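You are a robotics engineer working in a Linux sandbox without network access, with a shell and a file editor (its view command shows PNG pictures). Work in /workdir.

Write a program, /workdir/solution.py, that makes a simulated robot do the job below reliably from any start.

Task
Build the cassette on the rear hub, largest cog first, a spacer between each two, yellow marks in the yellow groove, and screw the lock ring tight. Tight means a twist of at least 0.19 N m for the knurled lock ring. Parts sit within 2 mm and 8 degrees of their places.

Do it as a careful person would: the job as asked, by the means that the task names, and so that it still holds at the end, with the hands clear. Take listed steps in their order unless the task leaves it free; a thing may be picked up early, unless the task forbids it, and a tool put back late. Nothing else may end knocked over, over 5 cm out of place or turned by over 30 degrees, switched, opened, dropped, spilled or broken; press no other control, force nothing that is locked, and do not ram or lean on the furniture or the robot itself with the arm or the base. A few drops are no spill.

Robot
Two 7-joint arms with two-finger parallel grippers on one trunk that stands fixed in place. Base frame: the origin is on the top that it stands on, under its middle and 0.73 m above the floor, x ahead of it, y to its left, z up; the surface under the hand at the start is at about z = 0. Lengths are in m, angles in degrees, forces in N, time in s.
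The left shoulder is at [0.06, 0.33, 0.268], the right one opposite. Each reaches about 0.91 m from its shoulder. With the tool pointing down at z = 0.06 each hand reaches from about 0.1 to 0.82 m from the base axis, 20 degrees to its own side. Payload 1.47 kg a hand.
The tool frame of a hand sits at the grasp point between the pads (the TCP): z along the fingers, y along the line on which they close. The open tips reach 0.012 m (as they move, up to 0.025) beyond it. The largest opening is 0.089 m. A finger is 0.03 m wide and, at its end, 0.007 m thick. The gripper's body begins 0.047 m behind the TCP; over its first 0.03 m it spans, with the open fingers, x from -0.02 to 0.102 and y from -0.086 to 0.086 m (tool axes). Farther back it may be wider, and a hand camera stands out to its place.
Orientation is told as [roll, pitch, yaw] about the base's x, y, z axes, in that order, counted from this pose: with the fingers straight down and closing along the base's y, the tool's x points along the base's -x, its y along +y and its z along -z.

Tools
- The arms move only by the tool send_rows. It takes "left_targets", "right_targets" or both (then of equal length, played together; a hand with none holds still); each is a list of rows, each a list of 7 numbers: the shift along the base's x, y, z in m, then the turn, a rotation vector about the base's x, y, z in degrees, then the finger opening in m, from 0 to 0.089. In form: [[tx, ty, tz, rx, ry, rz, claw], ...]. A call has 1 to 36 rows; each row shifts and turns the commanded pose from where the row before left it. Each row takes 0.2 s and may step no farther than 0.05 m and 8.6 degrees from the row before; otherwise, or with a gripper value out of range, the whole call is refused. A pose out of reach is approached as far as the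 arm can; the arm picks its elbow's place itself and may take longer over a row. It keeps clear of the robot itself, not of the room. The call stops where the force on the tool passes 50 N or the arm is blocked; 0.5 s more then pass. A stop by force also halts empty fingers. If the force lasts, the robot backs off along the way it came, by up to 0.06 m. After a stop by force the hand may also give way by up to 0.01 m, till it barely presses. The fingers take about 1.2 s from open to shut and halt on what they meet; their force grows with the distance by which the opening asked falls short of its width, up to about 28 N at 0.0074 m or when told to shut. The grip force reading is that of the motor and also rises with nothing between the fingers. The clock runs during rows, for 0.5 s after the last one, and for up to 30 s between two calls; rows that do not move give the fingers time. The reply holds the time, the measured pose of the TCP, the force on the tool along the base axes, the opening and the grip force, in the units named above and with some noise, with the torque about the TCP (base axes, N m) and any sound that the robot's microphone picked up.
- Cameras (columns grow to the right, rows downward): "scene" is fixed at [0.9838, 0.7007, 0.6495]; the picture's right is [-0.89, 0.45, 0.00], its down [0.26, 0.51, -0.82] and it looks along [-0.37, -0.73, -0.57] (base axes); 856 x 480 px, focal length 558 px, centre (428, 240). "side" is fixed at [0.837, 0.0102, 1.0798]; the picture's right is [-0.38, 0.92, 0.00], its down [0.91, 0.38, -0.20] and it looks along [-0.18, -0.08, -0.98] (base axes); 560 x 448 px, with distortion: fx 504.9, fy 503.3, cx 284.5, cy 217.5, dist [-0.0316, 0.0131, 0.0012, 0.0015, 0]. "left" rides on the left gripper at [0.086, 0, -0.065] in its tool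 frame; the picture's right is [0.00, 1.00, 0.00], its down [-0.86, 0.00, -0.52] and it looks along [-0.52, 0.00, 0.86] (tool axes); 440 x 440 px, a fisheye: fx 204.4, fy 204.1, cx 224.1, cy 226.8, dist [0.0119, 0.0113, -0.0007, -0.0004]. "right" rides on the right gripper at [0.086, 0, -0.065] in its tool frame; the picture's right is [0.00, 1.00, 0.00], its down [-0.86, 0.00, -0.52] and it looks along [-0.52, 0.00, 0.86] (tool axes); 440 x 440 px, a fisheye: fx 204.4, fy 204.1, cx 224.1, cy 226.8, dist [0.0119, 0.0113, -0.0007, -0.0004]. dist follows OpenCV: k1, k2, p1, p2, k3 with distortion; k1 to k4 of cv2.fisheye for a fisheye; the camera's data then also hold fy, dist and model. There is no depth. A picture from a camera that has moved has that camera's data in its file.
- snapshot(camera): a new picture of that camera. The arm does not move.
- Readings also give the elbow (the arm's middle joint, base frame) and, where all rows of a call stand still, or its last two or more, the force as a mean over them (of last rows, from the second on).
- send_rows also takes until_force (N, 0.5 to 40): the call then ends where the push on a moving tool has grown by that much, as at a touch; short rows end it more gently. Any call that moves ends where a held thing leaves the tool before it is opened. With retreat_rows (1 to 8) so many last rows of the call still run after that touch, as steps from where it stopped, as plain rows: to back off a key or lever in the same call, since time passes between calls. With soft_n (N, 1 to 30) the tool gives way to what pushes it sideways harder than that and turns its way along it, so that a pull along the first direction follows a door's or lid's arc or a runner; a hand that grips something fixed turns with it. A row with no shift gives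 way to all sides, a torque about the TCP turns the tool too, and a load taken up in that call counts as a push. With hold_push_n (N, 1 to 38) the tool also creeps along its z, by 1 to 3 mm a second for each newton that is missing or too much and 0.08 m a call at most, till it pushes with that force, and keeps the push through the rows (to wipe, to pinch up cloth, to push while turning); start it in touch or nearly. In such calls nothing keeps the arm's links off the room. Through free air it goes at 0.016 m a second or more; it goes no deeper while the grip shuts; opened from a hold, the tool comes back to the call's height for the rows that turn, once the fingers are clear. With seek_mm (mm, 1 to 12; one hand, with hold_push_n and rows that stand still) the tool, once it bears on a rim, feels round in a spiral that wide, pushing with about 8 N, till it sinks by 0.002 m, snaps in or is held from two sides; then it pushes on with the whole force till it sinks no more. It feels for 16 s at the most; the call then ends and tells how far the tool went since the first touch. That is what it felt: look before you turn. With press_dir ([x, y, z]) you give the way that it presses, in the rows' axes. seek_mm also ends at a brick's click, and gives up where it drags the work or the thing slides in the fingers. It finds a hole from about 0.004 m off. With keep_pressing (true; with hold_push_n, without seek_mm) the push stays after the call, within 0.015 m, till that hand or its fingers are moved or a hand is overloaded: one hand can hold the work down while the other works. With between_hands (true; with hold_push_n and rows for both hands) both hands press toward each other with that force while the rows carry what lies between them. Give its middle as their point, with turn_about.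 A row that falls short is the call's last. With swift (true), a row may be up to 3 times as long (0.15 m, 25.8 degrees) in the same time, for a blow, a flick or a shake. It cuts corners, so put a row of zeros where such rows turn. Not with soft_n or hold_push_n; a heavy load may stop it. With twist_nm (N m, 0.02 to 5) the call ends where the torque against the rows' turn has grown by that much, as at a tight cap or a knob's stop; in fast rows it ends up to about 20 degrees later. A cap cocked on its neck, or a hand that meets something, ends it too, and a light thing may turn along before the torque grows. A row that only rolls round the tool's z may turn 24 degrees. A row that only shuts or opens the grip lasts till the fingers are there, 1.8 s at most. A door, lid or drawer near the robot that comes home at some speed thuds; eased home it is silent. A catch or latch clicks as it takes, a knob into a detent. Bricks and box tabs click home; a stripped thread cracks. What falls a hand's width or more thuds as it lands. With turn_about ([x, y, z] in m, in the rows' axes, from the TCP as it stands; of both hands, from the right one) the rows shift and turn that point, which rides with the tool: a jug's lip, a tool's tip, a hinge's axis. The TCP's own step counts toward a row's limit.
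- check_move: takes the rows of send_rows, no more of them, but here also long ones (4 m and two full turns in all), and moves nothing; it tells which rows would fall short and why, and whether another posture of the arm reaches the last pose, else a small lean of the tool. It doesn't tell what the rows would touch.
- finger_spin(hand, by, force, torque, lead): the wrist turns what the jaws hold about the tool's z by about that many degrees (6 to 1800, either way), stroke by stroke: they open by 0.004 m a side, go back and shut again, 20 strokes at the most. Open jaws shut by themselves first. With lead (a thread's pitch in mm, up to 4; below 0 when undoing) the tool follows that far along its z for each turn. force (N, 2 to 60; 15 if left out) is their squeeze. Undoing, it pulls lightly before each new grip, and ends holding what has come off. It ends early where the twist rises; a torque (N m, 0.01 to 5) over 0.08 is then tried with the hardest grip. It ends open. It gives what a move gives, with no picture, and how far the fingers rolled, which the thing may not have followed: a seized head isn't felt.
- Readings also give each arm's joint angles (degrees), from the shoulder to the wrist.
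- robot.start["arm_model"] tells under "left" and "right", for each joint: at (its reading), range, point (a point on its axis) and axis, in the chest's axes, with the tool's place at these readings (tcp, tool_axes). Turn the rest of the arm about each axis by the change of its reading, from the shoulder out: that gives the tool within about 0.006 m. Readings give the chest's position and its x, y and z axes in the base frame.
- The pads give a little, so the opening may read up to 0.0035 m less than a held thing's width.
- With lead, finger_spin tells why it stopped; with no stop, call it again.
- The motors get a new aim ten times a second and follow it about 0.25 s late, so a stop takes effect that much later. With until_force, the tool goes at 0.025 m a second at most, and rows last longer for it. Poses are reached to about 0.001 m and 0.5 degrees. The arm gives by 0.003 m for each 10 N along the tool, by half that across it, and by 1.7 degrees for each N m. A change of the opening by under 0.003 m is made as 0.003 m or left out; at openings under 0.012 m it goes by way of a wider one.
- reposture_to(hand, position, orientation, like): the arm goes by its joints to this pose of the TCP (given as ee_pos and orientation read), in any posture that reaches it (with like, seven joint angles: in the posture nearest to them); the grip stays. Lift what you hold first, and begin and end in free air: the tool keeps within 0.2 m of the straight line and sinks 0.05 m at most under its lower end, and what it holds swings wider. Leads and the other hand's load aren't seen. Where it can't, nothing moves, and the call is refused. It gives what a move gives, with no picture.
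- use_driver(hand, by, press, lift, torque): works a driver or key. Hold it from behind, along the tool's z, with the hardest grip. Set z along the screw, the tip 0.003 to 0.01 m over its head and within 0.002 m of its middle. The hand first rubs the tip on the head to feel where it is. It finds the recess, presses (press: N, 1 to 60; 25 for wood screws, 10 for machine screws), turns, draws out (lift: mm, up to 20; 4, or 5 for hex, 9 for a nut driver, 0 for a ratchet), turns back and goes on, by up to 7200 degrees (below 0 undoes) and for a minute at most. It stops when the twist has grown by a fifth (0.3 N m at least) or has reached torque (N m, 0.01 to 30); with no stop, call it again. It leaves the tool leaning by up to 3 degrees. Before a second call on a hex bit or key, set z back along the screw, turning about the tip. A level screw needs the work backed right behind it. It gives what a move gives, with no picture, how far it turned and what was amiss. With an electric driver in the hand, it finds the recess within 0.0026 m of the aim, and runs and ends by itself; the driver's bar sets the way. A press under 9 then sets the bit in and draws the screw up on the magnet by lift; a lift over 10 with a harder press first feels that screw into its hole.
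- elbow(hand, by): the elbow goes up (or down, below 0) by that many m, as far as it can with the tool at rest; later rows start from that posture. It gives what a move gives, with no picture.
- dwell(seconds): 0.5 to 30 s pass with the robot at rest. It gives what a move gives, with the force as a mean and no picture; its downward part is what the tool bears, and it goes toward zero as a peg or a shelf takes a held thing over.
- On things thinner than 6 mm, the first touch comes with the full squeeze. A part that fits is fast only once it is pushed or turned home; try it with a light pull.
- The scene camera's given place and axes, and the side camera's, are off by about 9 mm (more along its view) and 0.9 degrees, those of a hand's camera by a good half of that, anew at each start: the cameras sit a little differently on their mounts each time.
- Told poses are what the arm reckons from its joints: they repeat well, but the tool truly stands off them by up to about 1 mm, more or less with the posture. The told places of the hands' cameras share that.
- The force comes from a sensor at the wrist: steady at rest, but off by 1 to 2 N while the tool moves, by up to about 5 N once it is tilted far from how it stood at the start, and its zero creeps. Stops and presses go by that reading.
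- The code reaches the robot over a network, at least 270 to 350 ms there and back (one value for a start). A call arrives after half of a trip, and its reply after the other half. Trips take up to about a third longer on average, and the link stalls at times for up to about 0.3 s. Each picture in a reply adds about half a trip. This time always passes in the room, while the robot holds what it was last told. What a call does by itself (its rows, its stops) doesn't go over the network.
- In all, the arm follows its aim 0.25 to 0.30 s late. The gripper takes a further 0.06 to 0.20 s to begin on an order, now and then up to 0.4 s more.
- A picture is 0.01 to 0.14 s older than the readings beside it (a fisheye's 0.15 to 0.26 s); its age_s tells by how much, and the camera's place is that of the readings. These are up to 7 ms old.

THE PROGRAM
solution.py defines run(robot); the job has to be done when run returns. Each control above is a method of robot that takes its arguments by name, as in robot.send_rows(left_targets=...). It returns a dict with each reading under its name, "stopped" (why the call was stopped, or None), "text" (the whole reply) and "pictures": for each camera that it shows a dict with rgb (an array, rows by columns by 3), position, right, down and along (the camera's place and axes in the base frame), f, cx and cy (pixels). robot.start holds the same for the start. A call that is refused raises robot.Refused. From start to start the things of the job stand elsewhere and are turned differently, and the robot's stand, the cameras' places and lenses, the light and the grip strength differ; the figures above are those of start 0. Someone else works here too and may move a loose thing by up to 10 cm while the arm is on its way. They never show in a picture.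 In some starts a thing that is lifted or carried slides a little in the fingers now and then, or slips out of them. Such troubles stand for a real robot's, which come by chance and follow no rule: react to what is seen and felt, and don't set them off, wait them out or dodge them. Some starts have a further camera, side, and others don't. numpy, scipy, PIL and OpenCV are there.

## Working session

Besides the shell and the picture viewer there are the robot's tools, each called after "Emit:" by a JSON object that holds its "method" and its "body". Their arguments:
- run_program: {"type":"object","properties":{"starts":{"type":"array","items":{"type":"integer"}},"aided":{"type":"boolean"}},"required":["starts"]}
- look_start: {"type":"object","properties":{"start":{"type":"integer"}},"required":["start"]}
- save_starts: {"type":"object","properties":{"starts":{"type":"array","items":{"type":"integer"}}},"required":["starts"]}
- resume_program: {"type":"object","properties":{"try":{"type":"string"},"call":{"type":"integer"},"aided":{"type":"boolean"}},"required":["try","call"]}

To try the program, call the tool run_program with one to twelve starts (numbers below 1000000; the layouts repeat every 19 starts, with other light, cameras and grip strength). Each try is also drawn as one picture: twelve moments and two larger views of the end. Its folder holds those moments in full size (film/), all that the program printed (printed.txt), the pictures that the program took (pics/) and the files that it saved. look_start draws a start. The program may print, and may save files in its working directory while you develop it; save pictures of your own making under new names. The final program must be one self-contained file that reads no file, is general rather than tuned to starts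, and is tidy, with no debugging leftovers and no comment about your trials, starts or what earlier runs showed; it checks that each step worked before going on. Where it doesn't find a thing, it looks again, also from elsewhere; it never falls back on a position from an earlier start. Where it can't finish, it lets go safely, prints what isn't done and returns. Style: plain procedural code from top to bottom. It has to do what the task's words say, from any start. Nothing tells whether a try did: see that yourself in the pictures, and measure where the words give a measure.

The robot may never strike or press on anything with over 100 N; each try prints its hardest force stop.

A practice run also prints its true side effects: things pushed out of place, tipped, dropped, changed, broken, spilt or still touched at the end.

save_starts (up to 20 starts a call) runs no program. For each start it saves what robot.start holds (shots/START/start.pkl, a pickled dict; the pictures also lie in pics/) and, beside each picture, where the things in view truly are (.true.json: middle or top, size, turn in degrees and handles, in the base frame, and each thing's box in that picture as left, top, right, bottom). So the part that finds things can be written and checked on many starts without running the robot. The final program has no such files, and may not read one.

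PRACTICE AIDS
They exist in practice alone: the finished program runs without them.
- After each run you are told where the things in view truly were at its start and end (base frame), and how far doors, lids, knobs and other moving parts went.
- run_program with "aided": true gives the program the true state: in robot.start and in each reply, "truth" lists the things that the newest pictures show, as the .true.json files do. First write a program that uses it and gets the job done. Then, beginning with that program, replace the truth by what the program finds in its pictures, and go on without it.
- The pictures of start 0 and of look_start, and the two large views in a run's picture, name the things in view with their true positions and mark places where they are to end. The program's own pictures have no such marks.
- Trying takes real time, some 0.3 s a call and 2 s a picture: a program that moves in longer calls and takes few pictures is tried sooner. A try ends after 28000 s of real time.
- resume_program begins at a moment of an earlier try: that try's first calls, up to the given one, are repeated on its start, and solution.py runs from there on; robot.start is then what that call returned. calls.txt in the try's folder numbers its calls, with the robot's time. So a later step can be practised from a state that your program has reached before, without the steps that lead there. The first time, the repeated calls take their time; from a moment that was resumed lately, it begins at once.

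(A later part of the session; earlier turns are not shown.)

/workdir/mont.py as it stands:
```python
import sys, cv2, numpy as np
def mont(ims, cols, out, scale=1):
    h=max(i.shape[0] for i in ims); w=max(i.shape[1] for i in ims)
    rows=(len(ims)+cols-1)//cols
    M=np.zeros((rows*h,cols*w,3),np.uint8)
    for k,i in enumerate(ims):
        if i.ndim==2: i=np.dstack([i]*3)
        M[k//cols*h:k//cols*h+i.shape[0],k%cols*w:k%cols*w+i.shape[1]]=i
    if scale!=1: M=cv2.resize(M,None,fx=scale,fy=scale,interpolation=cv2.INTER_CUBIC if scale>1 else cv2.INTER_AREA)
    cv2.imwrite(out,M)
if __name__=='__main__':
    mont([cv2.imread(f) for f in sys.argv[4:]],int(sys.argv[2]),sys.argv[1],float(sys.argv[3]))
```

View /workdir/v/a.png

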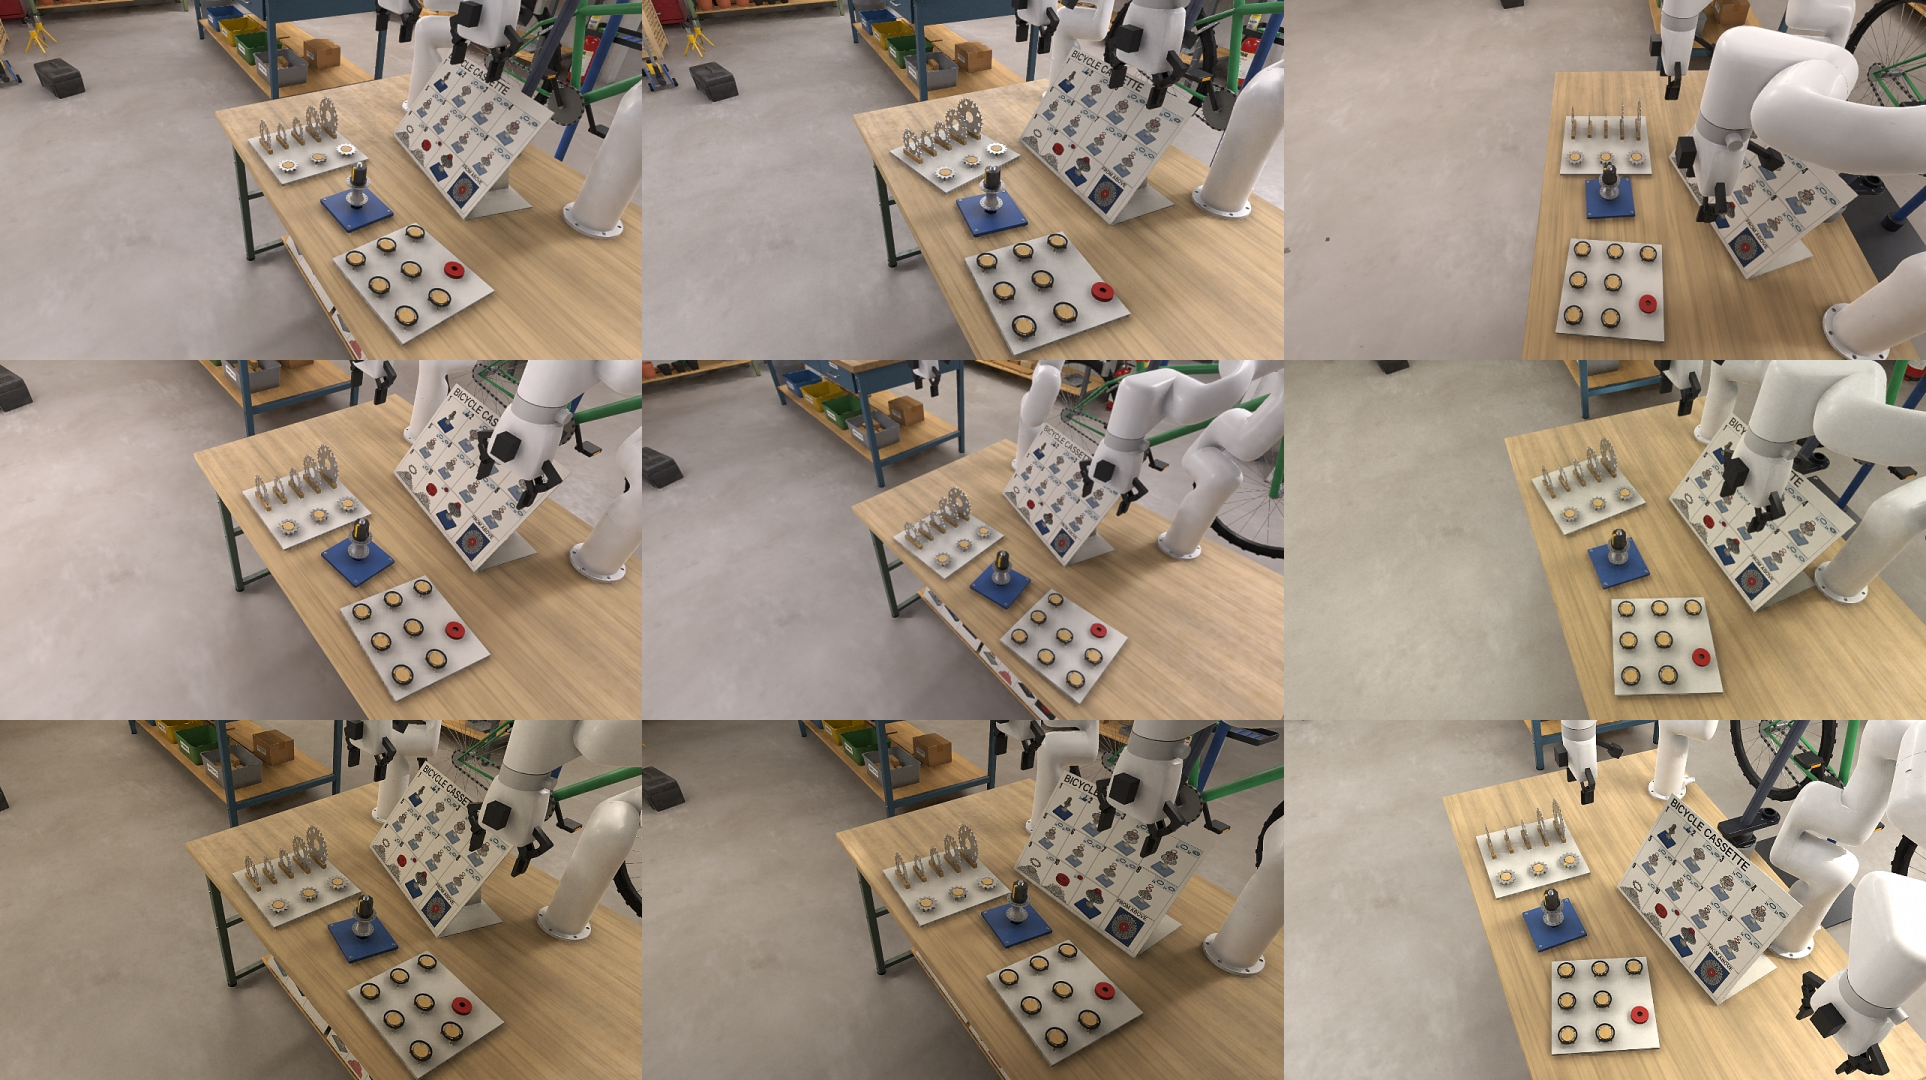

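View /workdir/v/b.png

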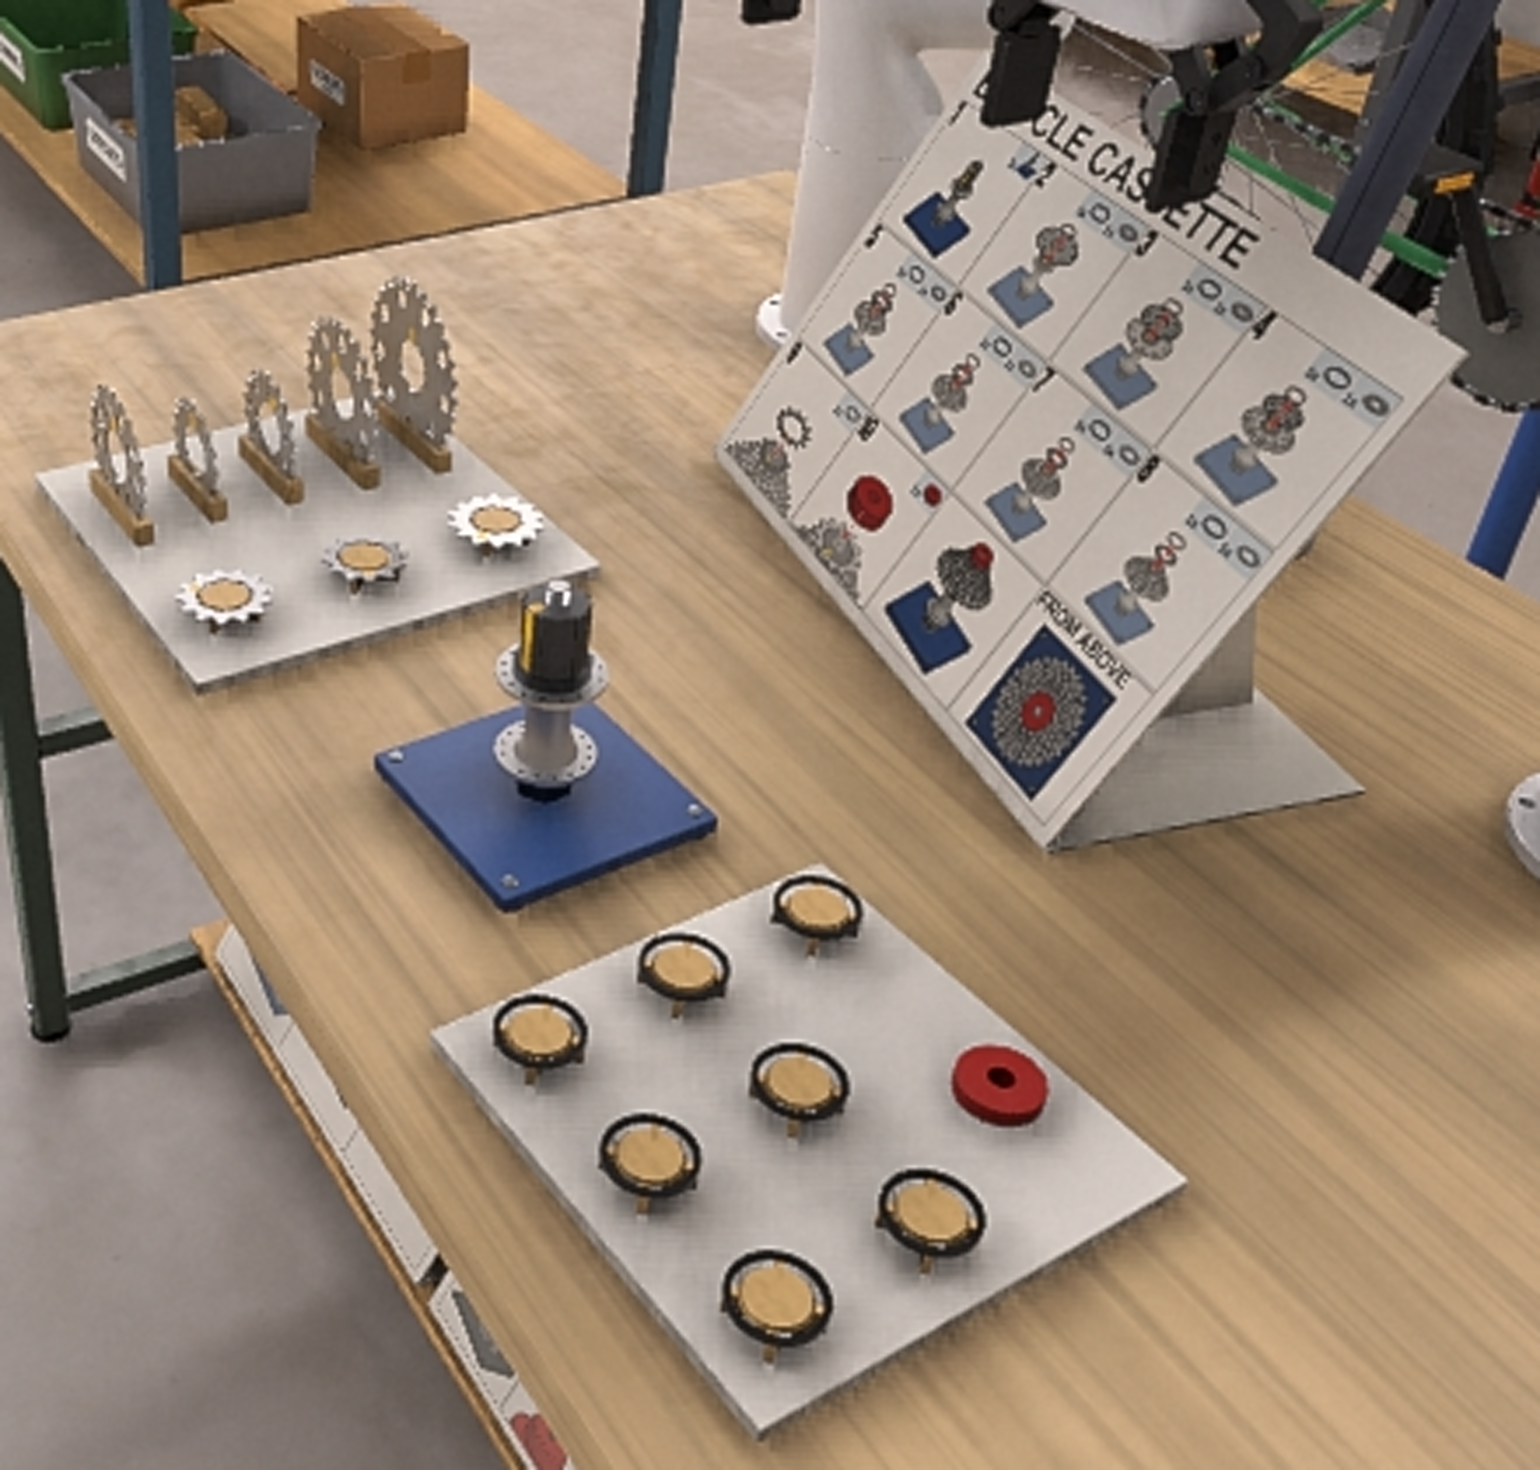

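```bash
cd /workdir; cat > lib0.py <<'E'
import numpy as np, cv2, pickle, time
from scipy.spatial.transform import Rotation as Rot
R0=np.diag([-1.,1,-1])
S={}
def rz(a): return Rot.from_euler('z',a,degrees=True).as_matrix()
def ry(a): return Rot.from_euler('y',a,degrees=True).as_matrix()
def rx(a): return Rot.from_euler('x',a,degrees=True).as_matrix()
def ori(o): return Rot.from_euler('xyz',o,degrees=True).as_matrix()@R0
def unori(R): return Rot.from_matrix(R@R0).as_euler('xyz',degrees=True)
def init(robot):
    S['robot']=robot; S['r']=robot.start; S['n']=0
    S['grip']={h:min(0.089,max(0,robot.start[h+'_gripper_width'])) for h in ('left','right')}
def pose(h,r=None):
    r=r or S['r']; return np.array(r[h+'_ee_pos']),ori(r[h+'_orientation'])
def send(h,rows,**k):
    r=S['robot'].send_rows(**{h+'_targets':[[float(x) for x in w] for w in rows]},**k); S['r']=r; return r
def move(h,p=None,R=None,g=None,step=0.04,ang=8,**k):
    p0,Ra=pose(h)
    p=p0 if p is None else np.array(p,float); R=Ra if R is None else R
    if g is not None: S['grip'][h]=g
    d=p-p0; w=Rot.from_matrix(R@Ra.T).as_rotvec(degrees=True)
    n=int(max(1,np.ceil(np.linalg.norm(d)/step),np.ceil(np.linalg.norm(w)/ang)))
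    rows=[list(d/n)+list(w/n)+[S['grip'][h]]]*n
    while rows:
        r=send(h,rows[:36],**k); rows=rows[36:]
        if r['stopped']: print('STOP',r['stopped']); break
    e=np.linalg.norm(pose(h)[0]-p); ea=np.linalg.norm(Rot.from_matrix(R@pose(h)[1].T).as_rotvec(degrees=True))
    if e>0.002 or ea>1: print('move err',h,round(e,4),round(ea,1), r['text'][:300])
    return r
def snap(c,tag=''):
    r=S['robot'].snapshot(camera=c); S['r']=r
    S['n']+=1
    pickle.dump(r,open('s%03d_%s_%s.pkl'%(S['n'],c,tag),'wb'))
    return r['pictures'][c]
def truth(name,r=None):
    return [t for t in (r or S['robot'].start)['truth'] if name in t['name']]
CAMP=np.array([0.086,0,-0.065]); CAMA=np.array([-0.517,0,0.856])
def lookat(h,pt,R,dist,**k):
    cam=np.array(pt)-R@CAMA*dist
    return move(h,cam-R@CAMP,R,**k)
E
cat > t.py <<'E'
def run(robot):
    init(robot)
    print(robot.start['truth'] if len(str(robot.start['truth']))<300 else str(robot.start['truth'])[:600])
    print([m for m in dir(robot) if not m.startswith('_')])
    hub=np.array([0.543,0.049,0.136])
    t=time.time()
    r=move('left',[0.45,0.3,0.3],ori([0,0,0])); print(time.time()-t, r.keys(), list(r['pictures'])); print(r['text'])
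    r=move('right',hub+[0,0,0.1],ori([0,0,0]))
    t=time.time(); snap('right','hub'); print(time.time()-t); print(S['r']['text'])
    move('right',hub+[0,0,0.025],ori([0,0,0])); snap('right','hub')
    move('right',hub+[0.07,0,0.02],ori([0,0,0])); snap('right','hub')
    move('right',hub+[0.0,0,0.025],ori([0,0,90])); snap('right','hub')
    move('right',hub+[0.0,0.075,0.0],ori([0,0,90])); snap('right','hub')
    move('right',hub+[0.0,0.075,0.1],ori([0,0,90]))
    move('right',[0.537,-0.173,0.2],ori([0,0,0])); snap('right','tray')
    move('right',[0.537,-0.165,0.05],ori([0,0,0])); snap('right','c12')
    move('right',[0.537,-0.173,0.2],ori([0,0,0]))
    move('right',[0.45,-0.306,0.16],ori([0,0,0])); snap('right','c28')
    move('right',[0.60,-0.306,0.14],ori([0,0,0])); snap('right','c28')
    move('right',[0.67,-0.306,0.12],ori([0,0,0])); snap('right','c28')
    move('right',[0.6,-0.25,0.25],ori([0,0,0]))
    move('left',[0.553,0.281,0.15]); snap('left','sp')
    move('left',[0.553,0.281,0.05]); snap('left','sp')
    move('left',[0.47,0.315,0.05]); snap('left','ring')
    move('left',[0.47,0.2,0.3]); 
    move('left',[0.45,0.05,0.25],ori([0,30,0])); snap('left','board')
E
cat lib0.py t.py > solution.py
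```

```text
(no output)
```

Emit:
{"method": "run_program", "body": {"starts": [0], "aided": true}}

```text
start 0: the program crashed; ended at 5 s after 3 calls; force stops 0; side effects: none; picture: runs/002_start0/film.png
truly, at the start (base frame, m): rear hub middle [0.543, 0.049, 0.068], turned 93.0 degrees; twenty eight tooth cog middle [0.437, -0.306, 0.067], turned -88.0 degrees; twenty four tooth cog middle [0.489, -0.305, 0.059], turned -88.0 degrees; twenty one tooth cog middle [0.645, -0.3, 0.053], turned -88.0 degrees; eighteen tooth cog middle [0.541, -0.303, 0.047], turned -88.0 degrees; sixteen tooth cog middle [0.593, -0.301, 0.043], turned -88.0 degrees; fourteen tooth cog middle [0.445, -0.176, 0.022], turned 127.0 degrees; thirteen tooth cog middle [0.629, -0.17, 0.022], turned 42.0 degrees; twelve tooth cog middle [0.537, -0.173, 0.022], turned 162.0 degrees; cassette spacer middle [0.638, 0.207, 0.023], turned 94.0 degrees; cassette spacer middle [0.633, 0.287, 0.023], turned 94.0 degrees; cassette spacer middle [0.627, 0.367, 0.023], turned 94.0 degrees; cassette spacer middle [0.559, 0.201, 0.023], turned 94.0 degrees; cassette spacer middle [0.553, 0.281, 0.023], turned 94.0 degrees; cassette spacer middle [0.547, 0.361, 0.023], turned 94.0 degrees; cassette spacer middle [0.479, 0.196, 0.023], turned 94.0 degrees
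truly, at the end (base frame, m): rear hub middle [0.543, 0.049, 0.068], turned 93.0 degrees; twenty eight tooth cog middle [0.437, -0.306, 0.067], turned -88.0 degrees; twenty four tooth cog middle [0.489, -0.305, 0.059], turned -88.0 degrees; twenty one tooth cog middle [0.645, -0.3, 0.053], turned -88.0 degrees; eighteen tooth cog middle [0.541, -0.303, 0.047], turned -88.0 degrees; sixteen tooth cog middle [0.593, -0.301, 0.043], turned -88.0 degrees; fourteen tooth cog middle [0.445, -0.176, 0.022], turned 127.0 degrees; thirteen tooth cog middle [0.629, -0.17, 0.022], turned 42.0 degrees; twelve tooth cog middle [0.537, -0.173, 0.022], turned 162.0 degrees; cassette spacer middle [0.638, 0.207, 0.023], turned 94.0 degrees; cassette spacer middle [0.633, 0.287, 0.023], turned 94.0 degrees; cassette spacer middle [0.627, 0.367, 0.023], turned 94.0 degrees; cassette spacer middle [0.559, 0.201, 0.023], turned 94.0 degrees; cassette spacer middle [0.553, 0.281, 0.023], turned 94.0 degrees; cassette spacer middle [0.547, 0.361, 0.023], turned 94.0 degrees; cassette spacer middle [0.479, 0.196, 0.023], turned 94.0 degrees
: [0.543, 0.049, 0.068], 'size': [0.13, 0.13, 0.136], 'yaw': 93.0, 'tilt': 0, 'foot_top_z': [0.0, 0.136]}, {'name': 'twenty eight tooth cog', 'centre': [0.437, -0.306, 0.067], 'size': [0.117, 0.115, 0.002], 'yaw': -88.0, 'tilt': 90, 'foot_top_z': [0.009, 0.124]}, {'name': 'twenty four tooth cog', 'centre': [0.489, -0.305, 0.059], 'size': [0.101, 0.099, 0.002], 'yaw': -88.0, 'tilt': 90, 'foot_top_z': [-0.005, 0.123]}, {'name': 'twenty one tooth cog', 'centre': [0.645, -0.3, 0.053], 'size': [0.089, 0.087, 0.002], 'yaw': -88.0, 'tilt': 90, 'foot_top_z': [0.009, 0.097
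['Refused', 'start']
1.8273999691009521 dict_keys(['stopped', 'text', 'clock', 'left_ee_pos', 'left_orientation', 'left_force', 'left_torque', 'left_gripper_width', 'left_finger_force', 'left_joint angles', 'left_elbow', 'right_ee_pos', 'right_orientation', 'right_force', 'right_torque', 'right_gripper_width', 'right_finger_force', 'right_joint angles', 'right_elbow', "left joints allow a turn about the tool's z of", 'chest position', 'chest axes', 'truth', 'pictures']) []
clock: 1.9
left_ee_pos: [0.4498, 0.3009, 0.3]
left_orientation: [-0.1, 0.1, 0.0]
left_force: [-0.3, -0.3, 0.1]
left_torque: [0.04, -0.05, 0.0]
left_gripper_width: 0.0888
left_finger_force: 0.1
left_joint angles: [55.8, -24.7, -42.9, 121.9, -16.8, 77.3, -160.5]
left_elbow: [0.0411, 0.4219, 0.5499]
right_ee_pos: [0.3765, -0.1076, 0.3669]
right_orientation: [0.0, 0.0, 0.0]
right_force: [0.0, 0.0, 0.0]
right_torque: [0.0, 0.01, 0.01]
right_gripper_width: 0.0888
right_finger_force: 0.0
right_joint angles: [56.6, -18.2, -17.5, 111.7, -5.4, 85.8, -139.7]
right_elbow: [0.0489, -0.3749, 0.5622]
left joints allow a turn about the tool's z of: [60.0, -350.0]
chest position: [0.0, -0.0001, 0.268]
chest axes: [[1.0, 0.0, 0.0], [0.0, 1.0, 0.0], [0.0, 0.0, 1.0]]
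1.25785231590271
taken
Traceback (most recent call last):
  File "solution.py", line 50, in run
    move('right',hub+[0,0,0.025],ori([0,0,0])); snap('right','hub')
    ~~~~^^^^^^^^^^^^^^^^^^^^^^^^^^^^^^^^^^^^^^
  File "solution.py", line 18, in move
    p0,Ra=pose(h)
          ~~~~^^^
  File "solution.py", line 14, in pose
    r=r or S['r']; return np.array(r[h+'_ee_pos']),ori(r[h+'_orientation'])
                                   ~^^^^^^^^^^^^^
KeyError: 'right_ee_pos'
```

```bash
cd /workdir; sed -i "s/r=S\['robot'\].snapshot(camera=c); S\['r'\]=r/r=S['robot'].snapshot(camera=c); r['state']={k:v for k,v in S['r'].items() if k not in ('pictures','state')}/" lib0.py; cat lib0.py t.py > solution.py; ls -R runs/002_start0 | head -30; cat runs/002_start0/calls.txt; python3 -c "
import pickle,glob
r=pickle.load(open(glob.glob('runs/002_start0/s001*')[0],'rb')); print(r.keys()); print({k:v for k,v in r['pictures']['right'].items() if k!='rgb'})"
```

```text
runs/002_start0:
calls.txt
film
film.png
pics
printed.txt
s001_right_hub.pkl
solution.py

runs/002_start0/film:
00_0s.png
01_0s.png
02_0s.png
03_0s.png
04_0s.png
05_0s.png
06_5s.png
07_5s.png
08_5s.png
09_5s.png
10_5s.png
11_5s.png

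runs/002_start0/pics:
000_left.json
000_left.png
000_right.json
000_right.png
000_scene.json
000_scene.png
1 1.9 s send_rows
2 4.2 s send_rows
3 4.6 s snapshot
dict_keys(['stopped', 'text', 'taken', 'truth', 'pictures'])
{'position': array([0.4571, 0.0501, 0.3003]), 'right': array([-1.2e-03,  1.0e+00,  7.0e-04]), 'down': array([8.559e-01, 7.000e-04, 5.171e-01]), 'along': array([ 0.5171,  0.0012, -0.8559]), 'f': 204.4, 'cx': 224.1, 'cy': 226.8, 'fy': 204.1, 'dist': array([ 0.0119,  0.0113, -0.0007, -0.0004]), 'model': 'fisheye', 'age_s': 0.232}
```

Emit:
{"method": "run_program", "body": {"starts": [0]}}

```text
start 0: the program crashed; ended at 0 s after 0 calls; force stops 0; side effects: none; picture: runs/003_start0/film.png
truly, at the start (base frame, m): rear hub middle [0.543, 0.049, 0.068], turned 93.0 degrees; twenty eight tooth cog middle [0.437, -0.306, 0.067], turned -88.0 degrees; twenty four tooth cog middle [0.489, -0.305, 0.059], turned -88.0 degrees; twenty one tooth cog middle [0.645, -0.3, 0.053], turned -88.0 degrees; eighteen tooth cog middle [0.541, -0.303, 0.047], turned -88.0 degrees; sixteen tooth cog middle [0.593, -0.301, 0.043], turned -88.0 degrees; fourteen tooth cog middle [0.445, -0.176, 0.022], turned 127.0 degrees; thirteen tooth cog middle [0.629, -0.17, 0.022], turned 42.0 degrees; twelve tooth cog middle [0.537, -0.173, 0.022], turned 162.0 degrees; cassette spacer middle [0.638, 0.207, 0.023], turned 94.0 degrees; cassette spacer middle [0.633, 0.287, 0.023], turned 94.0 degrees; cassette spacer middle [0.627, 0.367, 0.023], turned 94.0 degrees; cassette spacer middle [0.559, 0.201, 0.023], turned 94.0 degrees; cassette spacer middle [0.553, 0.281, 0.023], turned 94.0 degrees; cassette spacer middle [0.547, 0.361, 0.023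], turned 94.0 degrees; cassette spacer middle [0.479, 0.196, 0.023], turned 94.0 degrees
truly, at the end (base frame, m): rear hub middle [0.543, 0.049, 0.068], turned 93.0 degrees; twenty eight tooth cog middle [0.437, -0.306, 0.067], turned -88.0 degrees; twenty four tooth cog middle [0.489, -0.305, 0.059], turned -88.0 degrees; twenty one tooth cog middle [0.645, -0.3, 0.053], turned -88.0 degrees; eighteen tooth cog middle [0.541, -0.303, 0.047], turned -88.0 degrees; sixteen tooth cog middle [0.593, -0.301, 0.043], turned -88.0 degrees; fourteen tooth cog middle [0.445, -0.176, 0.022], turned 127.0 degrees; thirteen tooth cog middle [0.629, -0.17, 0.022], turned 42.0 degrees; twelve tooth cog middle [0.537, -0.173, 0.022], turned 162.0 degrees; cassette spacer middle [0.638, 0.207, 0.023], turned 94.0 degrees; cassette spacer middle [0.633, 0.287, 0.023], turned 94.0 degrees; cassette spacer middle [0.627, 0.367, 0.023], turned 94.0 degrees; cassette spacer middle [0.559, 0.201, 0.023], turned 94.0 degrees; cassette spacer middle [0.553, 0.281, 0.023], turned 94.0 degrees; cassette spacer middle [0.547, 0.361, 0.023], turned 94.0 degrees; cassette spacer middle [0.479, 0.196, 0.023], turned 94.0 degrees
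Traceback (most recent call last):
  File "solution.py", line 43, in run
    print(robot.start['truth'] if len(str(robot.start['truth']))<300 else str(robot.start['truth'])[:600])
                                          ~~~~~~~~~~~^^^^^^^^^
KeyError: 'truth'
```

Emit:
{"method": "run_program", "body": {"starts": [0], "aided": true}}

```text
start 0: the program ran to its end; ended at 41 s after 33 calls; force stops 0; side effects: none; picture: runs/004_start0/film.png
truly, at the start (base frame, m): rear hub middle [0.543, 0.049, 0.068], turned 93.0 degrees; twenty eight tooth cog middle [0.437, -0.306, 0.067], turned -88.0 degrees; twenty four tooth cog middle [0.489, -0.305, 0.059], turned -88.0 degrees; twenty one tooth cog middle [0.645, -0.3, 0.053], turned -88.0 degrees; eighteen tooth cog middle [0.541, -0.303, 0.047], turned -88.0 degrees; sixteen tooth cog middle [0.593, -0.301, 0.043], turned -88.0 degrees; fourteen tooth cog middle [0.445, -0.176, 0.022], turned 127.0 degrees; thirteen tooth cog middle [0.629, -0.17, 0.022], turned 42.0 degrees; twelve tooth cog middle [0.537, -0.173, 0.022], turned 162.0 degrees; cassette spacer middle [0.638, 0.207, 0.023], turned 94.0 degrees; cassette spacer middle [0.633, 0.287, 0.023], turned 94.0 degrees; cassette spacer middle [0.627, 0.367, 0.023], turned 94.0 degrees; cassette spacer middle [0.559, 0.201, 0.023], turned 94.0 degrees; cassette spacer middle [0.553, 0.281, 0.023], turned 94.0 degrees; cassette spacer middle [0.547, 0.361, 0.023], turned 94.0 degrees; cassette spacer middle [0.479, 0.196, 0.023], turned 94.0 degrees
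truly, at the end (base frame, m): rear hub middle [0.543, 0.049, 0.068], turned 93.0 degrees; twenty eight tooth cog middle [0.437, -0.306, 0.067], turned -88.0 degrees; twenty four tooth cog middle [0.489, -0.305, 0.059], turned -88.0 degrees; twenty one tooth cog middle [0.645, -0.3, 0.053], turned -88.0 degrees; eighteen tooth cog middle [0.541, -0.303, 0.047], turned -88.0 degrees; sixteen tooth cog middle [0.593, -0.301, 0.043], turned -88.0 degrees; fourteen tooth cog middle [0.445, -0.176, 0.022], turned 127.0 degrees; thirteen tooth cog middle [0.629, -0.17, 0.022], turned 42.0 degrees; twelve tooth cog middle [0.537, -0.173, 0.022], turned 162.0 degrees; cassette spacer middle [0.638, 0.207, 0.023], turned 94.0 degrees; cassette spacer middle [0.633, 0.287, 0.023], turned 94.0 degrees; cassette spacer middle [0.627, 0.367, 0.023], turned 94.0 degrees; cassette spacer middle [0.559, 0.201, 0.023], turned 94.0 degrees; cassette spacer middle [0.553, 0.281, 0.023], turned 94.0 degrees; cassette spacer middle [0.547, 0.361, 0.023], turned 94.0 degrees; cassette spacer middle [0.479, 0.196, 0.023], turned 94.0 degrees
t_ee_pos: [0.4498, 0.3009, 0.3]
left_orientation: [-0.1, 0.1, 0.0]
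left_force: [-0.3, -0.3, 0.1]
left_torque: [0.04, -0.05, 0.0]
left_gripper_width: 0.0888
left_finger_force: 0.1
left_joint angles: [55.8, -24.7, -42.9, 121.9, -16.8, 77.3, -160.5]
left_elbow: [0.0411, 0.4219, 0.5499]
right_ee_pos: [0.3765, -0.1076, 0.3669]
right_orientation: [0.0, 0.0, 0.0]
right_force: [0.0, 0.0, 0.0]
right_torque: [0.0, 0.01, 0.01]
right_gripper_width: 0.0888
right_finger_force: 0.0
right_joint angles: [56.6, -18.2, -17.5, 111.7, -5.4, 85.8, -139.7]
right_elbow: [0.0489, -0.3749, 0.5622]
left joints allow a turn about the tool's z of: [60.0, -350.0]
chest position: [0.0, -0.0001, 0.268]
chest axes: [[1.0, 0.0, 0.0], [0.0, 1.0, 0.0], [0.0, 0.0, 1.0]]
1.297797679901123
clock: 4.2
left_ee_pos: [0.4496, 0.3004, 0.3003]
left_orientation: [0.0, 0.0, 0.0]
left_force: [-0.4, 0.0, 0.1]
left_torque: [0.0, -0.06, 0.0]
left_gripper_width: 0.0888
left_finger_force: 0.1
left_joint angles: [55.8, -24.7, -42.7, 122.0, -16.9, 77.2, -160.4]
left_elbow: [0.0401, 0.423, 0.5499]
right_ee_pos: [0.5443, 0.0497, 0.236]
right_orientation: [-0.1, 0.1, 0.0]
right_force: [0.2, 0.3, 0.4]
right_torque: [-0.04, 0.04, 0.0]
right_gripper_width: 0.0888
right_finger_force: 0.1
right_joint angles: [50.4, 30.2, -17.3, 75.8, 8.9, 75.4, -146.9]
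right_elbow: [0.1939, -0.1929, 0.4958]
right joints allow a turn about the tool's z of: [340.0, -30.0]
chest position: [0.0, -0.0001, 0.268]
chest axes: [[1.0, 0.0, 0.0], [0.0, 1.0, 0.0], [0.0, 0.0, 1.0]]
move err right 0.019 24.1 clock: 11.4
left_ee_pos: [0.4495, 0.2999, 0.3002]
left_orientation: [0.0, 0.0, 0.0]
left_force: [-0.5, 0.0, 0.1]
left_torque: [-0.01, -0.08, 0.0]
left_gripper_width: 0.0888
left_finger_force: 0.1
left_joint angles: [55.8, -24.7, -42.7, 122.0, -16.9, 77.2, -160.3]
left_elbow: [0.0401, 0.4218, 0.55]
r
move err right 0.0818 24.1 clock: 13.0
left_ee_pos: [0.4496, 0.2996, 0.3001]
left_orientation: [0.0, 0.0, 0.0]
left_force: [-0.6, 0.0, 0.0]
left_torque: [-0.01, -0.09, 0.0]
left_gripper_width: 0.0888
left_finger_force: 0.1
left_joint angles: [55.9, -24.6, -42.8, 122.0, -16.8, 77.2, -160.4]
left_elbow: [0.041, 0.4222, 0.5498]

move err right 0.1091 24.1 clock: 14.5
left_ee_pos: [0.4496, 0.2996, 0.3001]
left_orientation: [0.0, 0.0, 0.0]
left_force: [-0.6, 0.0, 0.2]
left_torque: [-0.01, -0.09, 0.0]
left_gripper_width: 0.0888
left_finger_force: 0.0
left_joint angles: [55.9, -24.6, -42.8, 121.9, -16.8, 77.2, -160.4]
left_elbow: [0.041, 0.4222, 0.5498]
```

```bash
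cd /workdir; cat > show.py <<'E'
import sys,pickle,glob,cv2
from mont import mont
fs=sorted(sum([glob.glob(a) for a in sys.argv[4:]],[]))
ims=[]
for f in fs:
    r=pickle.load(open(f,'rb'))
    for c,p in r['pictures'].items():
        im=p['rgb'][:,:,::-1].copy(); cv2.putText(im,f.split('/')[-1][:-4],(2,12),0,0.4,(0,255,0),1); ims.append(im)
mont(ims,int(sys.argv[2]),sys.argv[1],float(sys.argv[3]))
E
ls runs/004_start0; python3 show.py v/a.png 3 1.5 'runs/004_start0/s00[1-6]*'; python3 show.py v/b.png 3 1.5 'runs/004_start0/s00[7-9]*' 'runs/004_start0/s01[0-4]*'
```

```text
calls.txt
film
film.png
pics
printed.txt
s001_right_hub.pkl
s002_right_hub.pkl
s003_right_hub.pkl
s004_right_hub.pkl
s005_right_hub.pkl
s006_right_tray.pkl
s007_right_c12.pkl
s008_right_c28.pkl
s009_right_c28.pkl
s010_right_c28.pkl
s011_left_sp.pkl
s012_left_sp.pkl
s013_left_ring.pkl
s014_left_board.pkl
solution.py
```

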